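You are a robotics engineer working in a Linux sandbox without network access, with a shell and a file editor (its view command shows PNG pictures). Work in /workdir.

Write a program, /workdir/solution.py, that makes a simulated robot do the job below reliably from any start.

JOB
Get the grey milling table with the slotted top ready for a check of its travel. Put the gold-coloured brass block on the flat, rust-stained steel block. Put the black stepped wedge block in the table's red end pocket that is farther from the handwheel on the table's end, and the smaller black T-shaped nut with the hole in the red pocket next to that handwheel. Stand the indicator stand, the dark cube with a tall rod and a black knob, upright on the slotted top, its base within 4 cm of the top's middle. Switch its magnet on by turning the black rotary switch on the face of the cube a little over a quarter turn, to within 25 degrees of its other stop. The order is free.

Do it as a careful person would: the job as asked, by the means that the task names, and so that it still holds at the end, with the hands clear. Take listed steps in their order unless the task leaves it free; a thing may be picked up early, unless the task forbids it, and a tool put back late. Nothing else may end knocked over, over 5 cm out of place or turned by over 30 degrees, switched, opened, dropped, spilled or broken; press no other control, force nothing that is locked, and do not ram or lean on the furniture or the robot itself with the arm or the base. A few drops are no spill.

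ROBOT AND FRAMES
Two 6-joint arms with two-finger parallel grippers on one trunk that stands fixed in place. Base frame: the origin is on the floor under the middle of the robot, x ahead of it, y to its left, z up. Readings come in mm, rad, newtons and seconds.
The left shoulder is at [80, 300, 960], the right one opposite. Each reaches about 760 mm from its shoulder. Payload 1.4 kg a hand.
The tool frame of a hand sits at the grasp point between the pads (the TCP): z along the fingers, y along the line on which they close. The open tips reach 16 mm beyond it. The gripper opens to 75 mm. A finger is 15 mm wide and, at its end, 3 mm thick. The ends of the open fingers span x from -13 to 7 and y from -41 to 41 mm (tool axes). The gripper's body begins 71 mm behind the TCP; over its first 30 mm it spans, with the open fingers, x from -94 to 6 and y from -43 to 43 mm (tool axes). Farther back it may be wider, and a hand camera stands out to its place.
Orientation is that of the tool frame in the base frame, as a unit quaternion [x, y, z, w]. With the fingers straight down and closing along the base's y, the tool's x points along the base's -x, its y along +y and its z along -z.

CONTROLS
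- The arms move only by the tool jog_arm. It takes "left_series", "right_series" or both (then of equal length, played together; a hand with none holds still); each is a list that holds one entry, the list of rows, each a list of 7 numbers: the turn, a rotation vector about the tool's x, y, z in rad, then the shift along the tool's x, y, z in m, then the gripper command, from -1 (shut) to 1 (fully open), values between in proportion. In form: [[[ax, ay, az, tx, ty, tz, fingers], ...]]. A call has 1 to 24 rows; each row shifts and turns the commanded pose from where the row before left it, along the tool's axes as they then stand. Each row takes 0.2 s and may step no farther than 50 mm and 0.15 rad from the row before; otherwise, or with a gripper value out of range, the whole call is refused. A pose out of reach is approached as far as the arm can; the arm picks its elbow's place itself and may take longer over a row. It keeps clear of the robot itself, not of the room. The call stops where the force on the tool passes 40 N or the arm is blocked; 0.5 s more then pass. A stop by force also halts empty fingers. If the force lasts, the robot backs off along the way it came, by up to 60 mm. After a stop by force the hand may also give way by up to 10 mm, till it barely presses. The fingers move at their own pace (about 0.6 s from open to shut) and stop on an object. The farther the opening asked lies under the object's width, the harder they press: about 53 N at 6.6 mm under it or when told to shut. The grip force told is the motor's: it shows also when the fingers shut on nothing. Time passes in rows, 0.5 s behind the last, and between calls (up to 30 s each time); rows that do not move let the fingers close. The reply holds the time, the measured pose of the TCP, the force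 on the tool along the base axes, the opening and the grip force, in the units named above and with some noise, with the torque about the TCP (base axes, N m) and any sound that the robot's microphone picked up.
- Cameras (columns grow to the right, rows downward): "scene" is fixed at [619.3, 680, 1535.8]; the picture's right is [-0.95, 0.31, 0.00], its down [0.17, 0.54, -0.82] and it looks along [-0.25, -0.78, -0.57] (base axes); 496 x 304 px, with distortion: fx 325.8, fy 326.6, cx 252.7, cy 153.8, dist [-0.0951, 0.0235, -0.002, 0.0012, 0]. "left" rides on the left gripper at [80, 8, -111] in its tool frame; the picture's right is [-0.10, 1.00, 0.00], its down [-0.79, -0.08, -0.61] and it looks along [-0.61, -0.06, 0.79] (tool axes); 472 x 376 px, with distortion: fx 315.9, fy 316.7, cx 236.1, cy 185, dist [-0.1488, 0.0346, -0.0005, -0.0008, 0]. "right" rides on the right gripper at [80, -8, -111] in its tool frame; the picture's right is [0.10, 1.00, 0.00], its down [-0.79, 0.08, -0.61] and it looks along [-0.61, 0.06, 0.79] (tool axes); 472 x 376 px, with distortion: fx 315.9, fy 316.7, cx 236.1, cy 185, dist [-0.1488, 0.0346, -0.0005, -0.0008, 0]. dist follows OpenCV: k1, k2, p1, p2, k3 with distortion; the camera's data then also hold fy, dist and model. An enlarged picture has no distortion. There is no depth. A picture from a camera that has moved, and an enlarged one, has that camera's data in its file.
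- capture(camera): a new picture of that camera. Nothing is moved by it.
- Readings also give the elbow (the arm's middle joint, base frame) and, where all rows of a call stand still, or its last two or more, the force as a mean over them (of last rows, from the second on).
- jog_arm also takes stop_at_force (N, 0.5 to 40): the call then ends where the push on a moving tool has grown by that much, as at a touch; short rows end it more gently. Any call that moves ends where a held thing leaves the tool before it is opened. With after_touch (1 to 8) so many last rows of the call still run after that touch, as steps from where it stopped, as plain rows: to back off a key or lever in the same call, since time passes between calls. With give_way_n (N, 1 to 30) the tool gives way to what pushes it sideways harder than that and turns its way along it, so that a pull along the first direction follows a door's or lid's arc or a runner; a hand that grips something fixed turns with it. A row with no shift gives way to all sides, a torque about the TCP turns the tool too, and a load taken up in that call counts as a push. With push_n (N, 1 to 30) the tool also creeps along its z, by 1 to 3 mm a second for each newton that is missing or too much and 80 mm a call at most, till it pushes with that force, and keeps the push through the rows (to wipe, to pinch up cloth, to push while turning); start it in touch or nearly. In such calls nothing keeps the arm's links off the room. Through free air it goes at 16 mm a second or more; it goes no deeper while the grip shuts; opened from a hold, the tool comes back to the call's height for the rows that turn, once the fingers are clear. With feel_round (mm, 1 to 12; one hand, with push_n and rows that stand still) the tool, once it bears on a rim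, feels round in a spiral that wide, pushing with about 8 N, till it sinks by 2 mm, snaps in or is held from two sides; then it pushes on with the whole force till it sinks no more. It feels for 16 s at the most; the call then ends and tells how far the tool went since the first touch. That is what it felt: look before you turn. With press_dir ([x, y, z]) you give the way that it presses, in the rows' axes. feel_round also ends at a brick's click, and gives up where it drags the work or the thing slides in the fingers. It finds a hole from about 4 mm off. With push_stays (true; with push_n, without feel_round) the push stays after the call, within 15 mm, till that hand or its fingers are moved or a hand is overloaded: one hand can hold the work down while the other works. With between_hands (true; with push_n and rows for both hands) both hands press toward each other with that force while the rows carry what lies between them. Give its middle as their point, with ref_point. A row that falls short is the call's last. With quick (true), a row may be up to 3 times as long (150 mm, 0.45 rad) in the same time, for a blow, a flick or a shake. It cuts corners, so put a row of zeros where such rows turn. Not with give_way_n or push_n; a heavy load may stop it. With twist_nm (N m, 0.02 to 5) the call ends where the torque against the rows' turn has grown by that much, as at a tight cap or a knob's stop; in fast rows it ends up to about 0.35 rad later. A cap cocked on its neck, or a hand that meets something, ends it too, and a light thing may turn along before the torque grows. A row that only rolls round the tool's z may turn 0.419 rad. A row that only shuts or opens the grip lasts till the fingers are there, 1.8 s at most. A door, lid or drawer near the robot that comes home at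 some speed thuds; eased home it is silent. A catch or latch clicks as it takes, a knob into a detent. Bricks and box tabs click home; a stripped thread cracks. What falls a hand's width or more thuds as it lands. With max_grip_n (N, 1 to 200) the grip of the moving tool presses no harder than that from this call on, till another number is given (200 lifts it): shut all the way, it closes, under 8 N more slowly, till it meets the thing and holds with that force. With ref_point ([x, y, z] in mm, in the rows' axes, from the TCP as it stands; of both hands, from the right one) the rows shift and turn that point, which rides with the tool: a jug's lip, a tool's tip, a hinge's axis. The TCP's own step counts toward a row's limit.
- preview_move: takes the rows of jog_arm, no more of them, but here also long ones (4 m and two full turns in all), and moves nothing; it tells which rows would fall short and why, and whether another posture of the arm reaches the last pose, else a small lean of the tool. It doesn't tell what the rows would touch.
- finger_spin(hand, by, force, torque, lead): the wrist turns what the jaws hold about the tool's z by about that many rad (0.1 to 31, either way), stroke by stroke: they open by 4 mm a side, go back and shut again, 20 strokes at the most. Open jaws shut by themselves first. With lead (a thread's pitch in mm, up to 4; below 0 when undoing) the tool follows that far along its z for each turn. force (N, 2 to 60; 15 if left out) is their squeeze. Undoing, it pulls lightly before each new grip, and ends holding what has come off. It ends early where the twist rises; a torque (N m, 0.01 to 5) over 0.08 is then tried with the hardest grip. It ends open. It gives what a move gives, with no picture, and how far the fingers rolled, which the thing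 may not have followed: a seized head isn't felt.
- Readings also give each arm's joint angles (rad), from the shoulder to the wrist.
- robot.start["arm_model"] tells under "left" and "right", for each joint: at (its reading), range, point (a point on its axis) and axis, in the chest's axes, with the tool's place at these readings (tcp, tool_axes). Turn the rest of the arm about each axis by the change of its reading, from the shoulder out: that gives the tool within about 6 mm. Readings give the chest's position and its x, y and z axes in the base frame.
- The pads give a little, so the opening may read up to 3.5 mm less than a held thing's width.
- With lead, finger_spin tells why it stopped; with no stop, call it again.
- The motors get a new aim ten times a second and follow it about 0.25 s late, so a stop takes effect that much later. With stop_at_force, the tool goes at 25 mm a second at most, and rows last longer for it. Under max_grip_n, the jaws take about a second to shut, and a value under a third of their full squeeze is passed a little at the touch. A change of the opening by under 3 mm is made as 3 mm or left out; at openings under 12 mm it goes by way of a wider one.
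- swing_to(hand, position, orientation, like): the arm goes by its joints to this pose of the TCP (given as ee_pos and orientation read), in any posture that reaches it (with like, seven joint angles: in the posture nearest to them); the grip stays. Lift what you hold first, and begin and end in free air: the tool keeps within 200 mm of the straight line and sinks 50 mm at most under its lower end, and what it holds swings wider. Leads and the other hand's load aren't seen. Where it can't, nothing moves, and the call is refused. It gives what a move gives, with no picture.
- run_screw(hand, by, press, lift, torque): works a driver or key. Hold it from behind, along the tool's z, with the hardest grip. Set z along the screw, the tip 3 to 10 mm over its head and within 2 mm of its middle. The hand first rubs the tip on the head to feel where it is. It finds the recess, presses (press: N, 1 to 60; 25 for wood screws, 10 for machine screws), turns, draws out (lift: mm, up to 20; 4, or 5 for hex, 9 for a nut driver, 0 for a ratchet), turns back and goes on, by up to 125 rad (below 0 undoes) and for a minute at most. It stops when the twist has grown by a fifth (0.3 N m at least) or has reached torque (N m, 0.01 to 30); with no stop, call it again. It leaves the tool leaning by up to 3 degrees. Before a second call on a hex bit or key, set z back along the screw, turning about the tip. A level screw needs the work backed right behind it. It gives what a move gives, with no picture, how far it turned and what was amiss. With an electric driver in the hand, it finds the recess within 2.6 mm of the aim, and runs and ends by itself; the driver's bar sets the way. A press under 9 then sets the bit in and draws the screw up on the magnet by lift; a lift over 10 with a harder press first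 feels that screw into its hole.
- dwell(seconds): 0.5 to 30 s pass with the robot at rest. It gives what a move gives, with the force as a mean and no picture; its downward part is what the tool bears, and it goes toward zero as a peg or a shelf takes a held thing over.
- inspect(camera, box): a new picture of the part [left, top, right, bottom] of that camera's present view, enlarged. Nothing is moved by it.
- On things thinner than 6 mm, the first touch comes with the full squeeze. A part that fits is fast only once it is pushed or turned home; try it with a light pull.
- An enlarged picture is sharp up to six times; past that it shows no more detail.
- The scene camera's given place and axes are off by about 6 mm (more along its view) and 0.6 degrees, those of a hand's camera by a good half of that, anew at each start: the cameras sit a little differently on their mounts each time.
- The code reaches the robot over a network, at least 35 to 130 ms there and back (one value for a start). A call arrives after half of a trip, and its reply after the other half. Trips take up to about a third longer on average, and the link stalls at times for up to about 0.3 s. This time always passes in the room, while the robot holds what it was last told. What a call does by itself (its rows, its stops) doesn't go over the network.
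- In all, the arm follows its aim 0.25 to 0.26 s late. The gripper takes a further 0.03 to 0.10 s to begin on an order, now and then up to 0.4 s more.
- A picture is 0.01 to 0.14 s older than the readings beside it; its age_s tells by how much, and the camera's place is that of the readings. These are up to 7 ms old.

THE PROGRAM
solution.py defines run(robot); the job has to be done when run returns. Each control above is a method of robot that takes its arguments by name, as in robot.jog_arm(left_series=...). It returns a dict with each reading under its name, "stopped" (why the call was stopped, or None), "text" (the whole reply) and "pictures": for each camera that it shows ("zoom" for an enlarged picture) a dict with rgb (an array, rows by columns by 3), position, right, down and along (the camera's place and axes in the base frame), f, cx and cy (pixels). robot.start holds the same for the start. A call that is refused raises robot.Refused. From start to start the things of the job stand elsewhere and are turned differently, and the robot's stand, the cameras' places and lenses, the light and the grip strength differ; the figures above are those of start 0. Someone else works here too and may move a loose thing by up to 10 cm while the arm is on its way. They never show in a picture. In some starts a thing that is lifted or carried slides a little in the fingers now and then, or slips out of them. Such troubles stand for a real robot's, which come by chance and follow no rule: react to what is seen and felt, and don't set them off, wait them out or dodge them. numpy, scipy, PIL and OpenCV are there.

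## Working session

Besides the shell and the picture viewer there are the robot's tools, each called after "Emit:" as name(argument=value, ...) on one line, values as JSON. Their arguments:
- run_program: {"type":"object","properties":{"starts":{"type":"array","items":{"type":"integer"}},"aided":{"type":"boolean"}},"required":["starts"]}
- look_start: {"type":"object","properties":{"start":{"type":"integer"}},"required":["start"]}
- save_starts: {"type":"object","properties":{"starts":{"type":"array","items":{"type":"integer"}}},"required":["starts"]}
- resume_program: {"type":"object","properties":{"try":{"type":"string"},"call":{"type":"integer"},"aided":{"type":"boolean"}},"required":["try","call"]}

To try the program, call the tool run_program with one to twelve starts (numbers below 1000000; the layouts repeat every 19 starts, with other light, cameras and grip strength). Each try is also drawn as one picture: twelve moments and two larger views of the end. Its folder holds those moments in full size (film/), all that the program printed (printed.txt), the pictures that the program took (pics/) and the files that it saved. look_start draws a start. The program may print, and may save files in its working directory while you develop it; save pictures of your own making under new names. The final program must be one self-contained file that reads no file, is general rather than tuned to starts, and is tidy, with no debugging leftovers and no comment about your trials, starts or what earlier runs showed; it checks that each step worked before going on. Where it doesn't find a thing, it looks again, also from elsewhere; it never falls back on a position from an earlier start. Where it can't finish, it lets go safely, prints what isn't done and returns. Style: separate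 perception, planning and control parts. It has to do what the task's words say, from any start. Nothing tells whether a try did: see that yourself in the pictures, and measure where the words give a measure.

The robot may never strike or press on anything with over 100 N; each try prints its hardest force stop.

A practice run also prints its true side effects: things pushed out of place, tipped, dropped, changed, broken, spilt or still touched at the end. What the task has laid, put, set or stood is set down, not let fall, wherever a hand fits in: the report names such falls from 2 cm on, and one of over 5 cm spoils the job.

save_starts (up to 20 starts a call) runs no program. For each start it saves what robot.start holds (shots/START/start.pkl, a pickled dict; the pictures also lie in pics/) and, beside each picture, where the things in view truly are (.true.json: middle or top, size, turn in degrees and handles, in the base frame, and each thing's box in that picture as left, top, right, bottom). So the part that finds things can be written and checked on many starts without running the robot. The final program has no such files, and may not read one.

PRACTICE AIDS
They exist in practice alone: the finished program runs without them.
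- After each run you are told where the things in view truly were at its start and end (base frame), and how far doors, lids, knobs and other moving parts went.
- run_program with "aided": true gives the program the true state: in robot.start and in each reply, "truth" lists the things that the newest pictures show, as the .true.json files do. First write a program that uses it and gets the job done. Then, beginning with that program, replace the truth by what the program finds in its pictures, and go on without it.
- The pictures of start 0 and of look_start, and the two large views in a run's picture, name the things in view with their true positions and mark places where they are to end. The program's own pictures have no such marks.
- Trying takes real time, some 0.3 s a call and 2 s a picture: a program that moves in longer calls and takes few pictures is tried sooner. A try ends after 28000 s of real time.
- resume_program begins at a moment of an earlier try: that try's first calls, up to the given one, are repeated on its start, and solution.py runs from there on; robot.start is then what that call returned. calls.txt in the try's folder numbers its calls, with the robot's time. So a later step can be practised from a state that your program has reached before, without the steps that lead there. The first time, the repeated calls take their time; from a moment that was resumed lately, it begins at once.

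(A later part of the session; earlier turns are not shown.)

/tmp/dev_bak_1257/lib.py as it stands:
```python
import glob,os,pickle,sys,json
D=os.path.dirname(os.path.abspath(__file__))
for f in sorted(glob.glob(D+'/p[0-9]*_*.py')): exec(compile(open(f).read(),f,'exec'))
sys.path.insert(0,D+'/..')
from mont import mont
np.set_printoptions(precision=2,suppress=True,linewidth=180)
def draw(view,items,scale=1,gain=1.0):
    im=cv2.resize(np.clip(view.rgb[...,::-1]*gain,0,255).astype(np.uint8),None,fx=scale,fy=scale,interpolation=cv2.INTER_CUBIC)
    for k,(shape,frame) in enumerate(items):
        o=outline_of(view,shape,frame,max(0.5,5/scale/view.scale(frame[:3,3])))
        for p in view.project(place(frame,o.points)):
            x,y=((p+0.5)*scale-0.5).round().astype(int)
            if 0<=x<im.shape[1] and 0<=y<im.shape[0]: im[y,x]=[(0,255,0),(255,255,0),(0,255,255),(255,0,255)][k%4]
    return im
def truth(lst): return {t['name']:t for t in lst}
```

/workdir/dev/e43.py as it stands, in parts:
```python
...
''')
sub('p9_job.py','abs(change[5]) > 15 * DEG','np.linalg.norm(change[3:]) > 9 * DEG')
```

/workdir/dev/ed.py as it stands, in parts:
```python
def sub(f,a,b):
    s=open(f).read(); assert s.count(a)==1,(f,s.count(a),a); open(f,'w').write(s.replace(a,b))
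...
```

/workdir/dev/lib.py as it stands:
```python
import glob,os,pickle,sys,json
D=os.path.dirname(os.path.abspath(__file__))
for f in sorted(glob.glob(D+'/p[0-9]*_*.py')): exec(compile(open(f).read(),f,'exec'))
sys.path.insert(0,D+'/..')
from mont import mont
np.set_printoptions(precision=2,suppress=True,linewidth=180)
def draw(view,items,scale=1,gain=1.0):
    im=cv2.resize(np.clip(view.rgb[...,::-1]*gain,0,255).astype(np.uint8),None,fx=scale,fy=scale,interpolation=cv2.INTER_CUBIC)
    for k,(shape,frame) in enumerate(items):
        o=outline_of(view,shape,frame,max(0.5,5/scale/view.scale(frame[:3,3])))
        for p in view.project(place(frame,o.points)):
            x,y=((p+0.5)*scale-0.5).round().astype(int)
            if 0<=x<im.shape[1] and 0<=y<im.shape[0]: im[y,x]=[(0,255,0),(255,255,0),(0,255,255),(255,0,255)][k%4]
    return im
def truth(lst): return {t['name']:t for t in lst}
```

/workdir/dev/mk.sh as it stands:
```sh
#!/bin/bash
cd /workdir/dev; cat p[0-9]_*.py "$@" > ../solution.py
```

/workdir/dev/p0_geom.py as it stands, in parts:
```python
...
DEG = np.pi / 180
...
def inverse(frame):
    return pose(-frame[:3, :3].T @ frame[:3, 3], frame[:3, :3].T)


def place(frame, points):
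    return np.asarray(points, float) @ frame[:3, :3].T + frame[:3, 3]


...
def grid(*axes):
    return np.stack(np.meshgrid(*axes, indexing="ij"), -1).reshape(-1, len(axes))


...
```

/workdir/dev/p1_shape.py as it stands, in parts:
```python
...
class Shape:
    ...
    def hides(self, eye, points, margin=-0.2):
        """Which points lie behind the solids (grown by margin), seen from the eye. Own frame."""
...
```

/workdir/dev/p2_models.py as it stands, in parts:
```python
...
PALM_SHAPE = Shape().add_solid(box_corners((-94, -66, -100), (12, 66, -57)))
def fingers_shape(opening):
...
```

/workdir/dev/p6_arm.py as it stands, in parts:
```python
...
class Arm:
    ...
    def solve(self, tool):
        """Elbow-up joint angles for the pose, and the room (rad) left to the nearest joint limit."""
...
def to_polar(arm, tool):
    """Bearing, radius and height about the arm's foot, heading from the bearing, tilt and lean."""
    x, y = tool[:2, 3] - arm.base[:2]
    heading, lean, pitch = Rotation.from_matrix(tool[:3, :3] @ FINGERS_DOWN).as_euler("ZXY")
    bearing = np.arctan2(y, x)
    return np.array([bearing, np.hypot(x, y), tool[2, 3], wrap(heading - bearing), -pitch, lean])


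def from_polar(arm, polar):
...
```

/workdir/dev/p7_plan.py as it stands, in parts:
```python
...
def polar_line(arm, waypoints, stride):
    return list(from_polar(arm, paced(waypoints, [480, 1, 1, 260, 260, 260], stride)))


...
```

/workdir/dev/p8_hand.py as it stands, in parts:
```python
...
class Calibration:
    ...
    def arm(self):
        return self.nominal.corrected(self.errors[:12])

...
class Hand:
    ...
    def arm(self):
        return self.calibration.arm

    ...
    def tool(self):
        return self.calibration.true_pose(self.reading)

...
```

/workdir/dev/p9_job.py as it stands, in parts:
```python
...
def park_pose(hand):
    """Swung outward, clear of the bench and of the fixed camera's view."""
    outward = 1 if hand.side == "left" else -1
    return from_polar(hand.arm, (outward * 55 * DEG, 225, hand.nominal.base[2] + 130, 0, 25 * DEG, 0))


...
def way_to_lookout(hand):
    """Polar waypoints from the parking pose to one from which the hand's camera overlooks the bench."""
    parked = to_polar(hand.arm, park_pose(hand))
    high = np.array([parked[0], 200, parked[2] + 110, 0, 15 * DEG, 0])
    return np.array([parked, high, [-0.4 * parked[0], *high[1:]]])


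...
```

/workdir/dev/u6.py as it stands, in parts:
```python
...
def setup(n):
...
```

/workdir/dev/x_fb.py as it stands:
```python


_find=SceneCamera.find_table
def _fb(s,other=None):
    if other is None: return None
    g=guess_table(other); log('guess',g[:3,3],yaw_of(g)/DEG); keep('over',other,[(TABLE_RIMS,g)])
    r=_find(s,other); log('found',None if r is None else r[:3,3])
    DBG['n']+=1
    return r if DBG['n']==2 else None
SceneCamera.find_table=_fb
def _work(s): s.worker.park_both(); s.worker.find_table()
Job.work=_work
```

```bash
cd /workdir/dev; cat p5_find.py; cat p3_view.py
```

```text
# ---------------------------------------------------------------- perception: finding the table

def table_pattern(points):
    """1 on the red slots and pockets, 0 on the rest of the top, not a number beside it."""
    x, y = points[..., 0], points[..., 1]
    pockets = (np.abs(x) < POCKET_HALF) & (np.abs(y) > FAR_POCKET[0] + 4) & (np.abs(y) < FAR_POCKET[1])
    slots = (np.abs(x[..., None] - SLOTS).min(-1) < SLOT_HALF) & (np.abs(y) < FAR_POCKET[1])
    return np.where((np.abs(x) < TABLE_HALF[0]) & (np.abs(y) < TABLE_HALF[1]), pockets + 0.5 * (slots & ~pockets), np.nan)


def guess_table(view):
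    """The level pose within reach at which the picture shows the table's red pattern best."""
    cell, red = 6.0, cv2.GaussianBlur(redness(view.smooth), (0, 0), 0.7)
    ahead, across, near = np.arange(150, 950, cell), span(700, cell), span(240, cell)
    floors = [np.c_[grid(ahead, across), np.full(len(ahead) * len(across), z)] for z in range(800, 1160, 40)]
    plans = [lookup(red, view.project(floor)).reshape(len(ahead), -1) for floor in floors]
    best = (-np.inf, None)
    for yaw in np.arange(-90, 90, 4) * DEG:
        pattern = table_pattern(grid(near, near) @ turn(Z * yaw)[:2, :2]).reshape(len(near), -1)
        pattern = np.nan_to_num(pattern - np.nanmean(pattern)).astype(np.float32)
        for floor, plan in zip(floors, plans):
            response = cv2.filter2D(plan, -1, pattern / np.linalg.norm(pattern), borderType=cv2.BORDER_CONSTANT)
            if response.max() > best[0]:
                best = (response.max(), level_pose(*floor[response.argmax()], yaw))
    return best[1]


def table_targets(views, table, camera, blockers=()):
    """The rims in each view, and then the border in each."""
    return [Target(view, shape, table, camera, kind, 0.05, blockers)
            for shape, kind in ((TABLE_RIMS, "rim"), (TABLE_BORDER, "any")) for view in views]


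def moved(frame, change):
    """The frame shifted by change[:3] and turned about the upright by change[3]."""
    return nudged(frame, np.r_[change[:3], 0, 0, change[3]])


# ---------------------------------------------------------------- perception: finding things

@dataclass
class Area:
    """A level rectangle on which a thing may rest."""
    frame: np.ndarray
    half: tuple

    def spots(self, step):
        flat = grid(span(self.half[0], step), span(self.half[1], step))
        return place(self.frame, np.c_[flat, np.zeros(len(flat))])

    def corners(self, border, height):
        reach = np.add(self.half, border)
        return place(self.frame, box_corners((*-reach, 0), (*reach, height)))


@dataclass
class Sighting:
    frame: np.ndarray
    rest: np.ndarray
    quality: float     # from 0 to 1


NOTHING = Sighting(None, None, 0.0)


def better(*sightings):
    return max(sightings, key=lambda sighting: sighting.quality)


def ranked(sightings):
    return sorted([sighting for sighting in sightings if sighting.quality > 0], key=lambda sighting: -sighting.quality)


def guess_places(scene, view, thing, rests, area, count):
    """The placements in the area whose outlines suit the picture best, apart from those of other things."""
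    scale = view.scale(area.frame[:3, 3])
    spots = area.spots(max(2.2 / scale, 1.0))
    spots = spots[view.contains(view.project(spots), -10)]
    for spot in [other.foot[:3, 3] for other in scene.others(thing)] + scene.decoys(thing):
        spots = spots[np.linalg.norm(spots - spot, axis=1) > 18]
    if not len(spots):
        return []
    maps, guesses = edge_maps(view, thing.edges, thing.clear, 1.5), []
    colour = thing.colour(view.smooth * scene.tint(area.frame))
    height = np.ptp(thing.shape.corners, axis=0).min() / 2
    core = lookup(cv2.blur(colour, (5, 5)), view.project(spots + Z * height))
    spots = spots[core >= min(0.3, core.max())]
    middle = spots[np.linalg.norm(spots - spots.mean(0), axis=1).argmin()]
    spacing = sum(np.ptp(thing.shape.corners, axis=0)) / 25
    walls = [(TABLE_SHAPE, scene.table)] if scene.sunken(area.frame) else []
    for rest in rests:
        for yaw in np.arange(0, thing.period, 10 * DEG):
            frame = level_pose(*middle, yaw) @ rest
            outline = outline_of(view, thing.shape, frame, spacing, walls)
            body = thing.filling[view.in_sight(place(frame, thing.filling), walls)]
            if len(body):
                edges, inside = (view.project(place(frame, points) + (spots - middle)[:, None])
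                                 for points in (outline.points, body))
                response = edge_response(maps, outline, edges) * lookup(colour, inside).mean(1) ** 2
                guesses.append(Sighting(shifted(frame, spots[response.argmax()] - middle), rest, response.max()))
    chosen = []
    for guess in ranked(guesses):
        changes = [difference(guess.frame, other.frame) for other in chosen]
        if all(np.linalg.norm(change[:3]) > 12 or np.linalg.norm(change[3:]) > 25 * DEG for change in changes):
            chosen.append(guess)
    return chosen[:count]


def sighting_of(scene, view, thing, frame, rest, support):
    """Its quality is the support of the edges, lessened where the colour is wrong or not enough is in view.

    A small thing also has to stand out from the other things, whose parts may look like it.
    """
    points = place(frame, thing.filling)
    seen = view.sees(points, scene.blockers(thing), -0.5)
    if not seen.any():
        return NOTHING
    colours = lookup(view.smooth, view.project(points[seen])) * scene.tint(frame @ inverse(rest))
    apart = view.in_sight(points, scene.shapes(thing), 4).mean() if thing.small else 1
    shares = [thing.colour(colours).mean() / 0.9, seen.mean() / 0.3, apart / 0.5]
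    return Sighting(frame, rest, support * np.prod(np.minimum(shares, 1)))


def table_edges(view, table):
    """The pixels and normals of the table's own edges."""
    pixels, normals = [], []
    for shape in (TABLE_RIMS, TABLE_BORDER):
        outline = outline_of(view, shape, table, 2.0)
        pixels.append(view.project(place(table, outline.points)))
        normals.append(outline.normals)
    return np.vstack(pixels), np.vstack(normals)


def turned_round(sighting):
    frame = sighting.frame @ inverse(sighting.rest) @ level_pose(0, 0, 0, np.pi) @ sighting.rest
    return Sighting(frame, sighting.rest, 0.0)


def dips_in(scene, thing, frame):
    """Whether the thing's lowest corner lies in a slot or pocket of the top."""
    corners = place(inverse(scene.table), thing.corners(frame))
    lowest = corners[corners[:, 2].argmin()]
    return -POCKET_DEPTH < lowest[2] < -1 and (table_pattern(lowest + np.outer(span(2, 2), X)) > 0).any()


def best_sighting(scene, view, thing, rests, area, hints=()):
    """The best of the hints and a few guesses, each fitted to the picture; a small thing may tip into a slot."""
    camera, background = view.pose, table_edges(view, scene.table)

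    def refined(guess, tipped=False):
        target = Target(view, thing.shape, partial(nudged if tipped else moved, guess.frame), lambda _: camera,
                        thing.edges, thing.clear, scene.blockers(thing), background)
        fit = (locate([target], spreads(3, 3, 1.5, [12 * DEG] * 3)) if tipped else
               fit_edges([target], spreads(4, 4, 0.7, 8 * DEG), widths=(4, 3, 2)))
        frame = target.frame(fit.parameters)
        if tipped and not dips_in(scene, thing, frame):
            return NOTHING
        return sighting_of(scene, view, thing, frame, guess.rest, fit.support[0] - 0.1 * tipped)

    sightings = ranked(map(refined, [*hints, *guess_places(scene, view, thing, rests, area, 5)]))
    if sightings and thing.period > np.pi:
        sightings = ranked([*sightings, refined(turned_round(sightings[0]))])
    if sightings and thing.small and abs(scene.level(area.frame)) < 5 and 0.3 < sightings[0].quality < 0.75:
        sightings += [refined(sighting, True) for sighting in sightings[:3]]
    return better(NOTHING, *sightings)


class SceneCamera:
    """The fixed camera. Its pose and the table's are fitted together and set the frame of all else."""

    def __init__(self, robot):
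        self.robot = robot
        self.overview = None

    def zoom(self, points):
        """An enlarged picture that holds the points."""
        overview = self.overview
        pixels = np.clip(overview.project(points), 0, overview.size)
        low, high = pixels.min(0), pixels.max(0)
        size = np.ceil(np.clip(((high - low + 4) / overview.size).max(), 1 / 6, 1) * overview.size)
        corner = np.clip(np.round((low + high - size) / 2), 0, overview.size - size)
        reply = self.robot.inspect(camera="scene", box=[int(value) for value in (*corner, *(corner + size))])
        view = View(reply["pictures"]["zoom"])
        view.pose = overview.pose @ inverse(overview.told) @ view.told
        return view

    def find_table(self, other_view=None):
        """The table's pose, or None; it is looked for where the other view, or else the overview, seems to show it.

        Its ends differ by the widths of the pockets and the handwheel's green bearing.
        """
        self.overview = View(self.robot.capture(camera="scene")["pictures"]["scene"])
        told, guess = self.overview.told, guess_table(other_view or self.overview)
        whole = self.zoom(place(guess, box_corners((-90, -300, -20), (90, 300, 0))))
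        targets = table_targets([whole], lambda change: moved(guess, change), lambda _: told)
        rough = moved(guess, locate(targets, spreads(20, 20, 25, 2.5 * DEG)).parameters)
        views = [self.zoom(Area(rough @ pose(Y * y), (85, 75)).corners(8, 5)) for y in (-150, 0, 150)]
        prior, options = spreads([6] * 3, [0.6 * DEG] * 3, [20] * 3, 2 * DEG), []
        for start in (rough, rough @ level_pose(0, 0, 0, np.pi)):
            targets = table_targets(views, lambda change: moved(start, change[6:]),
                                    lambda change: nudged(told, change[:6]))
            fit = fit_edges(targets, prior, widths=(16, 12, 8, 6, 4, 3, 2))
            table, camera = moved(start, fit.parameters[6:]), nudged(told, fit.parameters[:6])
            green = greenness(lookup(whole.smooth, whole.project(place(table, BEARING_TOP), camera)))
            options.append((np.mean(fit.support[:3]), np.percentile(green, 75), table, camera))
        support, _, table, camera = max(options, key=lambda option: option[0] + option[1])
        self.overview.pose = camera
        return table if support > 0.6 else None


SURE, LIKELY, FAINT = 0.65, 0.55, 0.35     # qualities of a sighting


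class Scene:
    """What is known of the table and the things, and the search for them with the fixed camera."""

    def __init__(self, robot):
        self.camera = SceneCamera(robot)
        self.table = None
        self.brass, self.steel, self.wedge, self.nut, self.stand = job_things()
        self.things = [self.stand, self.steel, self.brass, self.wedge, self.nut]
        self.misses = {thing: [] for thing in self.things}     # spots where a hand's camera did not find it
        self.switch_turned = 0.0
        self.switch_felt = False     # whether the jaws have held its blade all the way to the stop
        self.pictures = {}

    @property
    def magnet_holds(self):
        return self.switch_turned > 30 * DEG

    @property
    def switched_on(self):
        return self.switch_felt and self.switch_turned > SWITCH_TRAVEL - 15 * DEG

    def note_switch(self, turned):
        self.switch_turned, self.stand.shape = turned, stand_shape(turned)

    def others(self, thing):
        return [other for other in self.things if other is not thing and other.frame is not None]

    def decoys(self, thing):
        """Spots where the thing was missed more than once: something else looks like it there."""
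        spots = np.reshape(self.misses[thing], (-1, 3))
        return list(spots[(cdist(spots, spots) < 10).sum(1) > 1])

    def shapes(self, spared=None):
        return [(other.shape, other.frame) for other in self.others(spared)]

    def blockers(self, spared):
        return [(TABLE_SHAPE, self.table), *self.shapes(spared)]

    def level(self, foot):
        """The height over the table's top."""
        return foot[2, 3] - self.table[2, 3]

    def sunken(self, foot):
        return abs(self.level(foot) + POCKET_DEPTH) < 7

    def area_round(self, foot, reach):
        """An area round the foot, on the support that is nearest to it in height."""
        levels = np.array([0, -POCKET_DEPTH, -TABLE_HEIGHT, STEEL_HEIGHT - TABLE_HEIGHT, STEEL_HEIGHT])
        height = self.table[2, 3] + levels[np.abs(levels - self.level(foot)).argmin()]
        return Area(level_pose(*foot[:2, 3], height), (reach, reach))

    def tint(self, foot):
        """What takes away the red that a pocket casts on a thing."""
        return np.float32([0.6 if self.sunken(foot) else 1, 1, 1])

    def area(self, x, y, z, *half):
        return Area(self.table @ pose((x, y, z)), half)

    def areas(self, thing):
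        """Where the thing may be: the likelier areas, and the rest."""
        top = [self.area(0, y, 0, 85, 75) for y in (-150, 0, 150)]
        pockets = [self.area(0, np.mean(pocket), -POCKET_DEPTH, 65, 12) for pocket in (FAR_POCKET, NEAR_POCKET)]
        beside = [self.area(x, y, -TABLE_HEIGHT, 90, 90) for x, y in grid((-75, 105), (295, 475))]
        around = [self.area(x, y, -TABLE_HEIGHT, *half) for x, y, *half in (
            (-75, 655, 90, 90), (105, 655, 90, 90), (-115, 140, 40, 70), (-115, -140, 40, 70),
            (160, 100, 80, 105), (160, -110, 80, 105))]
        if thing is self.stand:
            return beside + top, around
        if thing is self.steel:
            return beside, top + around
        if self.steel.frame is not None:
            pockets.append(Area(self.steel.frame @ pose(Z * STEEL_HEIGHT), (30, 22)))
        return top + pockets, beside + around

    def picture_of(self, area):
        key = tuple(area.frame[:3, 3].round())
        if key not in self.pictures:
            on_bench = self.level(area.frame) < 5 - TABLE_HEIGHT
            self.pictures[key] = self.camera.zoom(area.corners(20, 150 if on_bench else 30))
        self.pictures[key].maps.clear()
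        return self.pictures[key]

    def examine(self, thing, frame, rest):
        """A close look at the place where the thing seems to be."""
        foot = frame @ inverse(rest)
        area = self.area_round(foot, 20 if thing is self.stand else 8)
        view = self.camera.zoom(np.vstack([thing.corners(frame), area.corners(35, 0)]))
        hint = Sighting(area.frame @ level_pose(0, 0, 0, yaw_of(foot)) @ rest, rest, 0.0)
        return best_sighting(self, view, thing, [rest], area, [hint])

    def confirm(self, thing):
        """Forgets the thing's pose unless it still is about there; a faint sighting has to agree closely."""
        sighting = self.examine(thing, thing.frame, thing.rest)
        if sighting.quality > LIKELY:
            thing.frame = sighting.frame
        elif sighting.quality < FAINT or np.linalg.norm(sighting.frame[:3, 3] - thing.frame[:3, 3]) > 4:
            thing.frame = None

    def search(self, thing, areas):
        """The best sighting in the areas; first of the thing upright, then of it tipped over."""
        best = NOTHING
        for rests in (thing.rests[:1], thing.rests[1:]):
            if best.quality < SURE and rests:
                sightings = [best_sighting(self, self.picture_of(area), thing, rests, area) for area in areas]
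                for sighting in ranked(sightings)[:2]:
                    if sighting.quality > max(FAINT, best.quality - 0.15):
                        best = better(best, self.examine(thing, sighting.frame, sighting.rest))
        return best


# ---------------------------------------------------------------- perception: the hand cameras

def hand_fixtures(mount, opening):
    return [(fingers_shape(opening), inverse(mount)), (PALM_SHAPE, inverse(mount))]


def measure_mount(view, tool, opening):
    """The camera's true pose in the tool's frame, from the fingers in its picture; None if they are unclear."""
    told = inverse(tool) @ view.told
    target = Target(view, fingers_shape(opening), lambda _: np.eye(4), lambda change: nudged(told, change),
                    blockers=[(PALM_SHAPE, np.eye(4))])
    fit = locate([target], spreads([3.5] * 3, [0.005] * 3))
    return nudged(told, fit.parameters) if fit.support[0] > 0.55 else None


def fit_camera(view, doubt, table, blockers):
    """The correction of a hand camera's pose that the table's rims call for; None if they are unclear."""
    expected = view.pose
    fit = locate(table_targets([view], lambda _: table, lambda change: nudged(expected, change), blockers), doubt)
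    view.pose = expected
    return fit if fit.counts[0] > 50 and fit.support[0] > 0.55 else None


def fit_thing(scene, view, doubt, thing, frame, spread):
    """The camera's pose and the thing's, fitted together; the thing is within about spread of the frame."""
    expected = view.pose
    target = Target(view, thing.shape, lambda change: moved(frame, change[6:]),
                    lambda change: nudged(expected, change[:6]), "any", thing.clear, scene.blockers(thing))
    fit = locate([target], block_diag(doubt, spreads(spread, spread, 0.5, 1.5 * spread * DEG)))
    view.pose, frame = target.camera(fit.parameters), target.frame(fit.parameters)
    if thing is scene.stand:     # often only its shiny rod is in view
        sighting = Sighting(frame, thing.rest, fit.support[0] * min(fit.counts[0] / 80, 1))
    else:
        sighting = sighting_of(scene, view, thing, frame, thing.rest, fit.support[0])
    view.pose = expected
    return fit, sighting


def find_again(scene, view, doubt, thing):
    """Like fit_thing; the thing is taken to have moved only where that suits the picture clearly better.

    From near by the stand shows too little of itself to be searched for anew.
    """
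    fit, sighting = fit_thing(scene, view, doubt, thing, thing.frame, 1.0)
    if sighting.quality < (LIKELY if thing is scene.stand else 0.8):
        loose_fit, loose = fit_thing(scene, view, doubt, thing, thing.frame, 3.0)
        if loose.quality > sighting.quality + 0.05:
            fit, sighting = loose_fit, loose
    if sighting.quality < 0.8 and thing is not scene.stand:
        nearby = best_sighting(scene, view, thing, [thing.rest], scene.area_round(thing.foot, 25))
        if nearby.quality > LIKELY:
            other_fit, other = fit_thing(scene, view, doubt, thing, nearby.frame, 3.0)
            if other.quality > sighting.quality and (sighting.quality < LIKELY or other_fit.beats(fit)):
                fit, sighting = other_fit, other
    return fit, sighting


def fit_load(view, thing, held, mount):
    """The pose in the tool's frame to which the held thing has slid; None if it is unclear or has not slid."""
    expected = view.pose
    down = unit(-(expected @ inverse(mount))[2, :3] * [1, 0, 1])

    def slid(change):
        return nudged(held, np.r_[down * change[0] + np.cross(Y, down) * change[1], Y * change[2]])

    target = Target(view, thing.shape, slid, lambda _: mount, clear=thing.clear)
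    still, free = fit_edges([target], spreads(1.2, 1.2, DEG)), locate([target], spreads(6, 1.5, 6 * DEG))
    view.pose = expected
    has_slid = free.support[0] > LIKELY and free.beats(still) and free.parameters[0] > -2
    return slid(free.parameters) if has_slid else None


def fit_switch(view, stand):
    """How far the switch is turned, the stand's pose corrected by the blade's place, and the edges' support."""
    camera, options = view.pose, []
    for guess in np.arange(0, SWITCH_TRAVEL + 0.1, 12.5 * DEG):
        target = Target(view, BLADE_SHAPE, lambda change: blade_pose(shifted(stand, change[:3]), guess + change[3]),
                        lambda _: camera, "any", 0.02)
        fit = fit_edges([target], spreads(1, 1, 1, 8 * DEG))
        options.append((fit.support[0], guess + fit.parameters[3], shifted(stand, fit.parameters[:3])))
    support, turned, stand = max(options, key=lambda option: option[0])
    return turned, stand, support


# ---------------------------------------------------------------- perception: pictures and edges

class View:
    """One picture with its camera. The pose starts as told and is improved by fitting."""

    def __init__(self, picture):
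        self.rgb = np.ascontiguousarray(picture["rgb"])
        axes = np.c_[picture["right"], picture["down"], picture["along"]]
        self.told = pose(picture["position"], Rotation.from_matrix(axes).as_matrix())
        self.pose = self.told.copy()
        self.focal = np.array([picture["f"], picture.get("fy", picture["f"])], float)
        self.centre = np.array([picture["cx"], picture["cy"]], float) - 0.5
        self.dist = np.array(picture.get("dist", np.zeros(5)), float)
        self.size = np.array(self.rgb.shape[1::-1])
        self.smooth = cv2.GaussianBlur(self.rgb.astype(np.float32), (0, 0), 0.7)
        self.fixtures = []     # shapes that ride with the camera, each with its pose in the camera's frame
        self.maps = {}

    def project(self, points, camera=None):
        """Pixels of base-frame points; points far outside the view land far outside the picture."""
        local = place(inverse(self.pose if camera is None else camera), points)
        depth = np.maximum(local[..., 2], 1e-3)
        x, y = local[..., 0] / depth, local[..., 1] / depth
        if self.dist.any():
            k1, k2, p1, p2, k3 = self.dist
            r2 = np.minimum(x * x + y * y, 1.6)
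            radial = 1 + r2 * (k1 + r2 * (k2 + r2 * k3))
            x, y = (x * radial + 2 * p1 * x * y + p2 * (r2 + 2 * x * x),
                    y * radial + 2 * p2 * x * y + p1 * (r2 + 2 * y * y))
        return np.stack([x, y], -1) * self.focal + self.centre

    def contains(self, pixels, border=3):
        return ((pixels >= border) & (pixels < self.size - border)).all(-1)

    def scale(self, point):
        """Pixels a millimetre at that point."""
        return self.focal[0] / np.linalg.norm(point - self.pose[:3, 3])

    def in_sight(self, points, blockers, margin=1.5):
        """Which points lie behind none of the blockers, each a shape with its pose, grown by margin."""
        free = np.ones(len(points), bool)
        for shape, frame in blockers:
            back = inverse(frame)
            free[free] = ~shape.hides(place(back, self.pose[:3, 3]), place(back, points[free]), margin)
        return free

    def sees(self, points, blockers=(), margin=1.5):
        fixtures = [(shape, self.pose @ frame) for shape, frame in self.fixtures]
        return self.contains(self.project(points)) & self.in_sight(points, [*fixtures, *blockers], margin)


def lookup(image, pixels):
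    """The image's interpolated values at the pixels; zero outside."""
    flat = np.clip(pixels, -1e4, 1e4).reshape(-1, 2).astype(np.float32)
    padded = np.vstack([flat, np.zeros((1024 - len(flat) % 1024, 2), np.float32)]).reshape(-1, 1024, 2)
    values = cv2.remap(image, padded, None, cv2.INTER_LINEAR)
    return values.reshape(-1, *image.shape[2:])[:len(flat)].reshape(*pixels.shape[:-1], *image.shape[2:])


@dataclass
class Outline:
    """The edge points of a shape that a view shows."""
    points: np.ndarray     # in the shape's frame
    normals: np.ndarray    # in the picture; they point away from the first face that is seen
    outer: np.ndarray      # whether the point is on a silhouette
    weights: np.ndarray    # less for inner edges and where edges crowd together; their sum is 1


def outline_of(view, shape, frame, spacing, blockers=()):
    points, along, first, second, smooth = shape.samples(spacing)
    eye = place(inverse(frame), view.pose[:3, 3])
    sight = unit(eye - points)
    facing = [(normal * sight).sum(1) > 0.02 for normal in (first, second)]
    brink = facing[0] != facing[1]
    keep = np.where(smooth, brink, facing[0] | facing[1]) & (np.abs((along * sight).sum(1)) < 0.97)
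    keep[keep] = ~shape.hides(eye, points[keep])
    keep[keep] = view.sees(place(frame, points[keep]), blockers)
    front = np.where(facing[0][:, None], first, second)[keep]
    back = np.where(facing[0][:, None], second, first)[keep]
    points, along, sight, brink = points[keep], along[keep], sight[keep], brink[keep]
    away = unit(back - front * (back * front).sum(1, keepdims=True))
    across = unit(np.cross(along, sight))
    across *= np.sign((across * away).sum(1, keepdims=True))
    outer = brink & ~shape.hides(eye, eye + 2 * (points + across - eye), 0)
    pixels = view.project(place(frame, points))
    normals = unit(view.project(place(frame, points + along)) - pixels)[:, ::-1] * [1, -1]
    normals *= np.sign(((view.project(place(frame, points + across)) - pixels) * normals).sum(1, keepdims=True))
    reach = max(0.7 * spacing * view.scale(frame[:3, 3]), 2.5)
    crowding = np.exp(-0.5 * (cdist(pixels, pixels) / reach) ** 2).sum(1)
    weights = np.select([outer, brink & bool(shape.solids)], [1, 0.15], 0.5 if shape.solids else 1) / crowding
    return Outline(points, normals, outer, weights / max(weights.sum(), 1e-9))
```

```bash
cd /workdir/dev; cat p8_hand.py; cat > u40.py <<'E'
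from u6 import *
jobs=[setup(n) for n in (0,5,9,11,14)]
for j in jobs[:5]: print(j.worker.hands[0].arm.base, j.scene.table[:3,3])
job=jobs[0]
res=[]
for side in (0,1):
  hand=job.worker.hands[side]; out=1 if side==0 else -1
  print(hand.side,'park',to_polar(hand.arm,park_pose(hand)).round(2))
  for r,h,t in grid((200,225,250,280),(130,150,170,190,210,240),(0,10,15,25,35,45)):
    p=np.array([-0.4*out*55*DEG,r,hand.nominal.base[2]+h,0,t*DEG,0]); tool=from_polar(hand.arm,p); room=hand.arm.solve(tool)[1]
    if room>0.1 and side==0:
        cam=tool@hand.mount; vis=[]
        for j in jobs:
            pts=place(j.scene.table,np.c_[grid(np.arange(-80,81,20),np.arange(-220,221,20)),np.zeros(9*23)])
            loc=place(inverse(cam),pts); ok=(abs(loc[:,0]/loc[:,2])<0.78)&(abs(loc[:,1]/loc[:,2])<0.6)
            for sh,fr in ((fingers_shape(75),tool),(PALM_SHAPE,tool)):
                b=inverse(fr); ok&=~sh.hides(place(b,cam[:3,3]),place(b,pts),1.5)
            vis.append(ok.mean())
        print(r,h,t,round(float(room),2),np.round(vis,2))
E
python u40.py
```

```text
# ---------------------------------------------------------------- control: one hand

class Calibration:
    """A Kalman filter for the difference between a hand's read pose and its true one.

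    The errors are those of the arm's foot, of its joint readings, and a rest that belongs to the posture.
    """
    PRIOR = spreads([12] * 3, [0.6 * DEG] * 3, [2 * DEG] * 6, [1.3] * 3, [0.3 * DEG] * 3)

    def __init__(self, nominal):
        self.nominal = nominal
        self.errors, self.covariance = np.zeros(18), self.PRIOR.copy()
        self.posture = np.zeros(6)

    @property
    def arm(self):
        return self.nominal.corrected(self.errors[:12])

    def true_pose(self, reading, change=0.0):
        errors = self.errors + change
        return nudged(self.nominal.corrected(errors[:12]).forward(self.nominal.solve(reading)[0]), errors[12:])

    def joints_for(self, tool):
        """The joint readings at which the tool truly has that pose."""
        return self.arm.solve(nudged(tool, -self.errors[12:]))[0]

    def move_to(self, reading):
        """The part that belongs to the posture fades as the arm leaves it."""
        posture = self.nominal.solve(reading)[0]
        kept = np.repeat([1, np.exp(-np.linalg.norm(posture - self.posture) / 0.8 - 0.03)], [12, 6])
        self.errors = self.errors * kept
        self.covariance = self.covariance * np.outer(kept, kept) + self.PRIOR * (1 - kept ** 2)
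        self.posture = posture

    def slopes(self, reading, mount):
        frame, steps = self.true_pose(reading) @ mount, np.sqrt(self.PRIOR) / 100
        return np.stack([difference(self.true_pose(reading, step) @ mount, frame) / step.sum() for step in steps], 1)

    def doubt(self, reading, mount):
        """The covariance of the pose of something that is mounted on the tool."""
        slopes = self.slopes(reading, mount)
        return slopes @ self.covariance @ slopes.T

    def learn(self, reading, mount, fit):
        slopes, doubt = self.slopes(reading, mount), self.doubt(reading, mount)
        gain = self.covariance @ slopes.T @ np.linalg.inv(doubt)
        self.errors = self.errors + gain @ fit.parameters[:6]
        self.covariance = self.covariance - gain @ (doubt - fit.covariance[:6, :6]) @ gain.T


# The joints are soft: each trails its command by its friction, and gives way to weight.
PLAY = np.array([0.25, 0.6, 0.5, 0.35, 0.33, 0.27]) * DEG
STIFFNESS = np.array([77, 77, 77, 9, 9, 9]) * 1000.0     # N mm a radian


class Hand:
    """Moves one hand to true poses, and corrects its readings by what its camera sees."""

    def __init__(self, robot, side):
        self.robot, self.side = robot, side
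        self.nominal = Arm(robot.start, side)
        self.calibration = Calibration(self.nominal)
        self.take_readings(robot.start)
        self.rest_here()
        self.jaws = self.opening
        self.mount = inverse(self.reading) @ View(robot.start["pictures"][side]).told
        self.mount_measured = False
        self.load, self.grasp = None, None
        self.borne = 0.0       # the share of the load's weight that the commands allow for
        self.way_back = []     # the poses by which the hand gets clear of its work

    @property
    def arm(self):
        return self.calibration.arm

    @property
    def tool(self):
        return self.calibration.true_pose(self.reading)

    @property
    def aim(self):
        return self.calibration.true_pose(self.nominal.forward(self.posture))

    @property
    def held(self):
        """The load's pose in the tool's frame."""
        return inverse(self.grasp.tool) @ self.load.rest

    def take_readings(self, reply):
        rotation = Rotation.from_quat(reply[f"{self.side}_orientation"]).as_matrix()
        self.reading = pose(reply[f"{self.side}_ee_pos"], rotation)
        self.joints = self.nominal.solve(self.reading)[0]
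        self.opening = reply[f"{self.side}_opening"]

    def rest_here(self):
        self.command, self.posture = self.reading, self.joints
        self.sense, self.trim = np.zeros((2, 6))     # each joint's last direction, and its learnt lead

    def reaches(self, commands):
        """Whether no command lies farther beyond the joints' limits than the present one."""
        room = self.nominal.solve(np.array([self.command, *commands]))[1]
        return room.min() > min(room[0], 0) - 0.02

    def rows_for(self, commands):
        rows, fingers = [], float(np.clip(2 * self.jaws / FULL_OPENING - 1, -1, 1))
        for command in commands:
            change = difference(command, self.command)
            count = int(row_share(change)) + 1
            for _ in range(count):
                step = inverse(self.command) @ nudged(self.command, change / count)
                rows.append([*turn_vector(step).tolist(), *(step[:3, 3] / 1000).tolist(), fingers])
                self.command = nudged(self.command, change / count)
        return rows

    def halt(self, reason):
        self.rest_here()
        raise Failure(f"a move of the {self.side} hand failed ({reason})")

    def send(self, commands, **options):
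        if not self.reaches(commands):
            self.posture = self.joints
            raise Failure(f"a pose is out of the {self.side} hand's reach")
        rows = self.rows_for(commands)
        for first in range(0, len(rows), MOST_ROWS):
            try:
                reply = self.robot.jog_arm(**{f"{self.side}_series": [rows[first:first + MOST_ROWS]]}, **options)
            except self.robot.Refused as refusal:
                self.halt(refusal)
            self.take_readings(reply)
            if reply["stopped"]:
                self.halt(reply["stopped"])
        if self.miss(self.aim) > 50:
            self.halt("it ended far from its aim")

    def miss(self, tool):
        """How far the hand is from that pose, in about millimetres at its fingers."""
        return np.linalg.norm(difference(tool, self.tool) * np.repeat([1, 50], 3))

    def sag(self):
        """By how much each joint's command has to lead for the weight of the load."""
        if not self.load:
            return np.zeros(6)
        tool, points, axes = self.nominal.chain(self.posture)
        levers = place(tool @ self.held, self.load.filling.mean(0)) - points
        return (axes * np.cross(levers, Z)).sum(1) * self.borne * self.load.weight / STIFFNESS

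    def commands_for(self, tools, borne=None):
        """The commands that lead through the poses, while the share of the load that is borne goes to borne."""
        commands, shares = [], np.linspace(self.borne, self.borne if borne is None else borne, len(tools) + 1)
        for tool, self.borne in zip(tools, shares[1:]):
            posture = self.calibration.joints_for(tool)
            self.sense = np.clip(self.sense + (posture - self.posture) / (0.15 * DEG), -1, 1)
            self.posture = posture
            commands.append(self.nominal.forward(posture + PLAY * self.sense + self.trim + self.sag()))
        return commands

    def follow(self, tools, borne=None, **options):
        self.send(self.commands_for(tools, borne), **options)

    def line(self, tool, stride=10.0, **options):
        self.follow(straight_line(self.aim, tool, stride), **options)

    def travel(self, waypoints, stride):
        self.trim = self.trim / 2
        self.follow(polar_line(self.arm, waypoints, stride))

    def settle(self, tool, tolerance=1.5):
        """Leads the commands, within a gentle limit, until the tool is truly there."""
        for _ in range(3):
            if self.miss(tool) < tolerance:
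                return
            short, limit = self.posture - self.joints, 2 * PLAY + 0.5 * np.abs(self.sag())
            self.trim = np.clip(self.trim + short * np.where(short * self.sense > 0, 0.8, 0.4), -limit, limit)
            self.posture = self.joints
            self.follow([tool])

    def set_jaws(self, opening):
        self.jaws = opening
        self.send([self.command])

    def withdraw(self):
        way, self.way_back = self.way_back, []
        if way:
            self.follow(straight_lines([self.aim, *way], 10), borne=1.0 if self.load else 0.0)

    def balls(self):
        balls = hand_balls(self.opening)
        return np.vstack([balls, load_balls(self.load, self.held)]) if self.load else balls

    def picture(self):
        """The camera's view, at the pose that the calibration expects."""
        view = View(self.robot.capture(camera=self.side)["pictures"][self.side])
        if not self.mount_measured and not self.load:
            mount = measure_mount(view, self.reading, self.opening)
            self.mount, self.mount_measured = self.mount if mount is None else mount, mount is not None
        self.calibration.move_to(self.reading)
        view.pose, view.fixtures = self.tool @ self.mount, hand_fixtures(self.mount, self.opening)
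        if self.load:
            held = fit_load(view, self.load, self.held, self.mount)
            if held is not None:
                self.grasp.tool = self.load.rest @ inverse(held)
            view.fixtures.append((self.load.shape, inverse(self.mount) @ self.held))
        return view

    def doubt(self):
        return self.calibration.doubt(self.reading, self.mount)

    def learn(self, view, fit):
        self.calibration.learn(self.reading, self.mount, fit)
        view.pose = self.tool @ self.mount

    def look(self, scene):
        """Takes a picture and corrects the calibration by the table; tells whether the table showed."""
        view = self.picture()
        fit = fit_camera(view, self.doubt(), scene.table, scene.shapes())
        if fit:
            self.learn(view, fit)
        return view, fit is not None

    def look_at(self, scene, thing):
        """Takes a picture and brings the thing's pose up to date from it."""
        view, _ = self.look(scene)
        fit, sighting = find_again(scene, view, self.doubt(), thing)
        if sighting.quality < LIKELY:
            scene.misses[thing].append(thing.foot[:3, 3])
            raise Failure(f"the {thing.name} is not where it was")
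        self.learn(view, fit)
        thing.frame = sighting.frame
        return view
[ 60.  300.1 919. ] [ 529. -124.  977.]
[ 60.2 300.  919. ] [579. -74. 977.]
[ 60.  300.1 918.9] [ 578. -174.  977.]
[ 59.9 300.1 919.2] [ 529. -274.  977.]
[ 60.1 300.  919.1] [ 578. -224.  977.]
left park [   0.96  225.   1049.      0.      0.44    0.  ]
200 130 15 0.14 [0. 0. 0. 0. 0.]
200 130 25 0.28 [0.33 0.35 0.15 0.06 0.08]
200 130 35 0.42 [0.54 0.55 0.44 0.51 0.43]
200 130 45 0.56 [0.81 0.76 0.76 0.8  0.75]
200 150 25 0.21 [0.41 0.51 0.31 0.2  0.23]
200 150 35 0.35 [0.61 0.58 0.51 0.59 0.49]
200 150 45 0.5 [0.88 0.82 0.83 0.84 0.82]
200 170 25 0.14 [0.44 0.53 0.36 0.31 0.29]
200 170 35 0.29 [0.68 0.63 0.57 0.68 0.57]
200 170 45 0.44 [0.94 0.89 0.89 0.88 0.88]
200 190 35 0.22 [0.76 0.68 0.65 0.74 0.65]
200 190 45 0.38 [0.98 0.95 0.95 0.93 0.95]
200 210 35 0.15 [0.83 0.73 0.72 0.79 0.71]
200 210 45 0.32 [1.   0.99 0.99 0.94 0.99]
200 240 45 0.22 [1.   1.   1.   0.94 1.  ]
225 130 15 0.17 [0.03 0.   0.   0.   0.  ]
225 130 25 0.32 [0.38 0.4  0.2  0.12 0.11]
225 130 35 0.48 [0.58 0.57 0.48 0.54 0.47]
225 130 45 0.63 [0.84 0.78 0.78 0.78 0.78]
225 150 25 0.25 [0.43 0.51 0.34 0.25 0.27]
225 150 35 0.41 [0.66 0.61 0.55 0.62 0.55]
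225 150 45 0.57 [0.9  0.84 0.85 0.83 0.85]
225 170 25 0.17 [0.47 0.52 0.37 0.37 0.32]
225 170 35 0.34 [0.73 0.66 0.62 0.7  0.62]
225 170 45 0.5 [0.96 0.91 0.91 0.86 0.91]
225 190 35 0.27 [0.81 0.71 0.7  0.75 0.71]
225 190 45 0.44 [1.   0.97 0.97 0.9  0.96]
225 210 35 0.19 [0.87 0.77 0.77 0.81 0.77]
225 210 45 0.37 [1.  1.  1.  0.9 1. ]
225 240 45 0.27 [1.  1.  1.  0.9 1. ]
250 130 10 0.1 [0.01 0.   0.   0.   0.  ]
250 130 15 0.18 [0.05 0.03 0.   0.   0.  ]
250 130 25 0.35 [0.41 0.45 0.27 0.16 0.15]
250 130 35 0.52 [0.62 0.59 0.53 0.55 0.51]
250 130 45 0.7 [0.86 0.82 0.82 0.76 0.79]
250 150 15 0.1 [0.12 0.12 0.03 0.   0.  ]
250 150 25 0.28 [0.46 0.51 0.37 0.3  0.29]
250 150 35 0.45 [0.7  0.63 0.59 0.65 0.58]
250 150 45 0.63 [0.93 0.87 0.88 0.79 0.87]
250 170 25 0.2 [0.52 0.53 0.41 0.42 0.35]
250 170 35 0.38 [0.78 0.7  0.67 0.71 0.67]
250 170 45 0.56 [0.97 0.94 0.94 0.83 0.93]
250 190 25 0.12 [0.57 0.56 0.45 0.51 0.42]
250 190 35 0.3 [0.85 0.75 0.74 0.75 0.74]
250 190 45 0.49 [0.99 0.99 0.99 0.86 0.97]
250 210 35 0.23 [0.91 0.82 0.82 0.81 0.82]
250 210 45 0.42 [0.99 1.   1.   0.86 0.99]
250 240 35 0.1 [0.97 0.9  0.9  0.87 0.9 ]
250 240 45 0.31 [0.99 1.   1.   0.86 0.99]
280 130 15 0.19 [0.09 0.08 0.01 0.   0.  ]
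280 130 25 0.38 [0.43 0.48 0.32 0.22 0.22]
280 130 35 0.57 [0.67 0.62 0.57 0.57 0.55]
280 130 45 0.76 [0.86 0.84 0.84 0.72 0.81]
280 150 15 0.11 [0.18 0.18 0.05 0.03 0.01]
280 150 25 0.3 [0.5  0.52 0.4  0.36 0.33]
280 150 35 0.49 [0.75 0.67 0.65 0.64 0.64]
280 150 45 0.69 [0.92 0.91 0.9  0.75 0.86]
280 170 25 0.22 [0.57 0.55 0.45 0.47 0.4 ]
280 170 35 0.42 [0.82 0.73 0.73 0.71 0.71]
280 170 45 0.62 [0.95 0.96 0.96 0.79 0.92]
280 190 25 0.13 [0.64 0.59 0.51 0.55 0.47]
280 190 35 0.34 [0.88 0.81 0.8  0.74 0.78]
280 190 45 0.55 [0.96 1.   0.99 0.8  0.95]
280 210 35 0.26 [0.93 0.87 0.87 0.77 0.85]
280 210 45 0.47 [0.97 1.   0.99 0.8  0.96]
280 240 35 0.13 [0.97 0.94 0.94 0.84 0.92]
280 240 45 0.36 [0.97 1.   0.99 0.8  0.97]
right park [  -0.96  225.   1049.      0.      0.44    0.  ]
```

```bash
cd /workdir/dev; cat ed.py; cat > e44.py <<'E'
from ed import *
sub('p9_job.py','high = np.array([parked[0], 200, parked[2] + 110, 0, 15 * DEG, 0])','high = np.array([parked[0], 200, parked[2] + 80, 0, 45 * DEG, 0])')
E
PYTHONPATH=. python e44.py; cat x_debug.py; ./mk.sh x_debug.py x_fb.py; cat > u41.py <<'E'
from u6 import *
job=setup(11)
for hand in job.worker.hands:
    w=way_to_lookout(hand); t=np.array(polar_line(hand.arm,w,30)); print(len(t),hand.arm.solve(t)[1].min(), t[-1][:3,3])
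E
python u41.py
```

```text
def sub(f,a,b):
    s=open(f).read(); assert s.count(a)==1,(f,s.count(a),a); open(f,'w').write(s.replace(a,b))
def between(f,a,b,new):
    s=open(f).read(); i=s.index(a); j=s.index(b,i+1) if b else len(s); open(f,'w').write(s[:i]+new+s[j:])


# ---- development only
import pickle, time as _time, traceback
np.set_printoptions(precision=1, suppress=True, linewidth=200)
NM={'brass block':'brass block','steel block':'steel block','wedge block':'step block','T-nut':'T-slot nut','indicator stand':'magnetic indicator stand'}
DBG={'n':0,'calls':0,'truth':{},'back':None,'t0':_time.time(),'job':None,'pics':0}
LOG=open('log.txt','w')
def log(*a): print('[%d %ds]'%(DBG['calls'],_time.time()-DBG['t0']),*a,file=LOG,flush=True)
def v6(d): return '%s %s'%(d[:3],d[3:]/DEG)
def draw(view,items,scale=1,gain=1.0):
    im=cv2.resize(np.clip(view.rgb[...,::-1]*gain,0,255).astype(np.uint8),None,fx=scale,fy=scale,interpolation=cv2.INTER_CUBIC)
    for k,(shape,frame) in enumerate(items):
        o=outline_of(view,shape,frame,max(0.5,5/scale/view.scale(frame[:3,3])))
        for p in view.project(place(frame,o.points)):
            x,y=((p+0.5)*scale-0.5).round().astype(int)
            if 0<=x<im.shape[1] and 0<=y<im.shape[0]: im[y,x]=[(0,255,0),(255,255,0),(0,255,255),(255,0,255)][k%4]
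    return im
def keep(name,view,items,**extra):
    name='d%03d_%s'%(DBG['calls'],name); cv2.imwrite(name+'.png',draw(view,items))
    pickle.dump(dict(pic=view.raw,pose=view.pose,**extra),open(name+'.pkl','wb'))
def err(thing,frame):
    t=DBG['truth'].get(NM[thing.name])
    if t is None or frame is None or DBG['back'] is None: return ''
    F=DBG['back']@frame; c=(thing.shape.corners.min(0)+thing.shape.corners.max(0))/2*[0,0,1]
    return 'err %s %.0f tilt %s'%(place(F,c)-t['centre'],wrap(yaw_of(F)-t['yaw']*DEG,thing.period)/DEG,t.get('tilt'))
class Spy:
    def __init__(s,robot): s.r=robot; s.start=robot.start; s.Refused=robot.Refused; s.note(robot.start)
    def note(s,r):
        for t in r.get('truth') or []: DBG['truth'][t['name']]=t
    def __getattr__(s,name):
        def call(**k):
            DBG['calls']+=1; r=getattr(s.r,name)(**k); s.note(r); DBG['reply']=r
            if r.get('stopped'): log('STOPPED',r['stopped'])
            for w in ('sound','thud','click'):
                if w in r['text']: log('SOUND',[l for l in r['text'].split('\n') if w in l]); break
            return r
        return call
def spy(owner,name,after=None,before=None):
    f=getattr(owner,name) if owner else globals()[name]
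    def g(*a,**k):
        if before: before(*a,**k)
        r=f(*a,**k)
        if after: after(r,*a,**k)
        return r
    if owner: setattr(owner,name,g)
    else: globals()[name]=g
spy(View,'__init__',lambda r,s,p:setattr(s,'raw',p))
def _table(T,cam,*a):
    if T is None: return log("table none")
    th=DBG['truth']
    if 'left red pocket' in th and 'right red pocket' in th:
        DBG['back']=pose((np.array(th['left red pocket']['top'])+th['right red pocket']['top'])/2+[0,0,16])@inverse(T)
    log('table',T[:3,3],'%.1f'%(yaw_of(T)/DEG)); pickle.dump(dict(table=T,camera=cam.overview.pose,told=cam.overview.told,truth=dict(th)),open('table.pkl','wb'))
spy(SceneCamera,'find_table',_table)
def _ex(r,s,thing,frame,rest): log('  examine',thing.name,'%.2f'%r.quality,'' if r.frame is None else place(inverse(s.table),r.frame[:3,3]),err(thing,r.frame))
spy(Scene,'examine',_ex)
def _zoom(view,s,points): pickle.dump(dict(pic=view.raw,pose=view.pose,points=points),open('z%03d.pkl'%DBG['calls'],'wb'))
spy(SceneCamera,'zoom',_zoom)
spy(Worker,'survey',lambda r,w:log('survey',[(t.name[:5],None if t.frame is None else (*place(inverse(w.scene.table),t.frame[:3,3]).round().astype(int).tolist(),round(yaw_of(t.frame)/DEG))) for t in w.scene.things]))
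spy(None,'measure_mount',lambda r,view,tool,op:log('mount',None if r is None else r[:3,3]))
_locate=locate
def locate(t,p): DBG['fit']=f=_locate(t,p); return f
def _cam(r,view,doubt,table,blockers):
    f=DBG['fit']; log('  camera','OK' if r else 'NO','%.2f'%f.support[0],f.counts[0],v6(f.parameters),'sd',v6(np.sqrt(np.diag(doubt))))
    e=view.pose; view.pose=nudged(e,f.parameters); keep('cam',view,[(TABLE_RIMS,table)],expected=e,doubt=doubt,table=table); view.pose=e
spy(None,'fit_camera',_cam)
def _thing(r,scene,view,doubt,thing):
    f,s=r; log('  thing',thing.name,'%.2f (%.2f)'%(s.quality,f.support[0]),f.counts[0],'cam',v6(f.parameters[:6]),'moved','' if s.frame is None else v6(difference(s.frame,thing.frame)),err(thing,s.frame))
    e=view.pose; view.pose=nudged(e,f.parameters[:6]); keep('thing',view,[(thing.shape,thing.frame if s.frame is None else s.frame)],expected=e,doubt=doubt,name_=thing.name,frame=thing.frame,found=s.frame); view.pose=e
spy(None,'find_again',_thing)
def _load(r,view,thing,held,mount):
    f=DBG['fit']; e=view.pose; tool=e@inverse(mount); log('  load','%.2f'%f.support[0],f.counts[0],f.parameters*[1,1,1/DEG],'SLID' if r is not None else '',err(thing,tool@(held if r is None else r)))
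    keep('load',view,[(thing.shape,tool@held)]+([] if r is None else [(thing.shape,tool@r)]),held=held,mount=mount,name_=thing.name)
spy(None,'fit_load',_load)
def _sw(r,view,stand):
    log('  switch %.0f'%(r[0]/DEG),r[1][:3,3]-stand[:3,3],'%.2f'%r[2],'truth',DBG['truth'].get('magnet switch',{}).get('now')); keep('switch',view,[(BLADE_SHAPE,blade_pose(r[1],r[0]))],stand=stand)
spy(None,'fit_switch',_sw)
def _send(r,s,commands,**k): log('    %s %d'%(s.side[0],len(commands)),'at',s.tool[:3,3],'miss',v6(difference(s.tool,s.aim)),'trim',s.trim/DEG,'open %.1f'%s.opening)
DATA=[]
def _data(r,s,commands,**k):
    R=DBG['reply']; DATA.append(dict(call=DBG['calls'],side=s.side,commands=list(commands),reading=s.reading,q=R[s.side+'_joint angles'],F=R[s.side+'_contact_force'],posture=s.posture,sense=s.sense,trim=s.trim,sag=s.sag(),borne=s.borne,T=R[s.side+'_ft_torque'],load=s.load and s.load.name,opening=s.opening,true=s.tool))
    pickle.dump(DATA,open('data.pkl','wb'))
spy(Hand,'send',_send); spy(Hand,'send',_data)
def _legs(l,scene,hands,thing,goals,spare):
    if not l: return log('plan',thing.name,'none',len(goals))
    T=scene.table; p=to_polar(l.hand.arm,thing.foot@l.grasp.tool)
    log('plan',thing.name,l.hand.side,'cost %.1f'%l.cost,'width',l.grasp.grip.width,'low',l.grasp.grip.lowest,'skew %.0f tilt %.0f head %.0f'%(l.grasp.skew/DEG,p[4]/DEG,p[3]/DEG),'to',place(inverse(T),l.site.foot[:3,3]),'%.0f'%(yaw_of(l.site.foot)/DEG),'goal' if any(l.site is g for g in goals) else 'stop')
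spy(None,'next_leg',_legs)
for _n in ('take','lift','heave','set_down','lower','release','turn_switch','calibrate','put_aside','look_over','let_go','overlook'):
    spy(Worker,_n,before=lambda *a,_n=_n,**k:log('==',_n))
spy(Job,'__init__',lambda r,s,robot:DBG.__setitem__('job',s))
spy(Failure,'__init__',lambda r,s,*a:log('FAILURE',type(s).__name__,*a))
_run=run
def run(robot):
    try: _run(Spy(robot))
    except Exception: log(traceback.format_exc()); print(traceback.format_exc()[-600:])
    log('end')
28 0.31316720895760963 [ 245.34  225.18 1129.2 ]
28 0.31333218221010584 [ 245.34 -224.98 1129.2 ]
```

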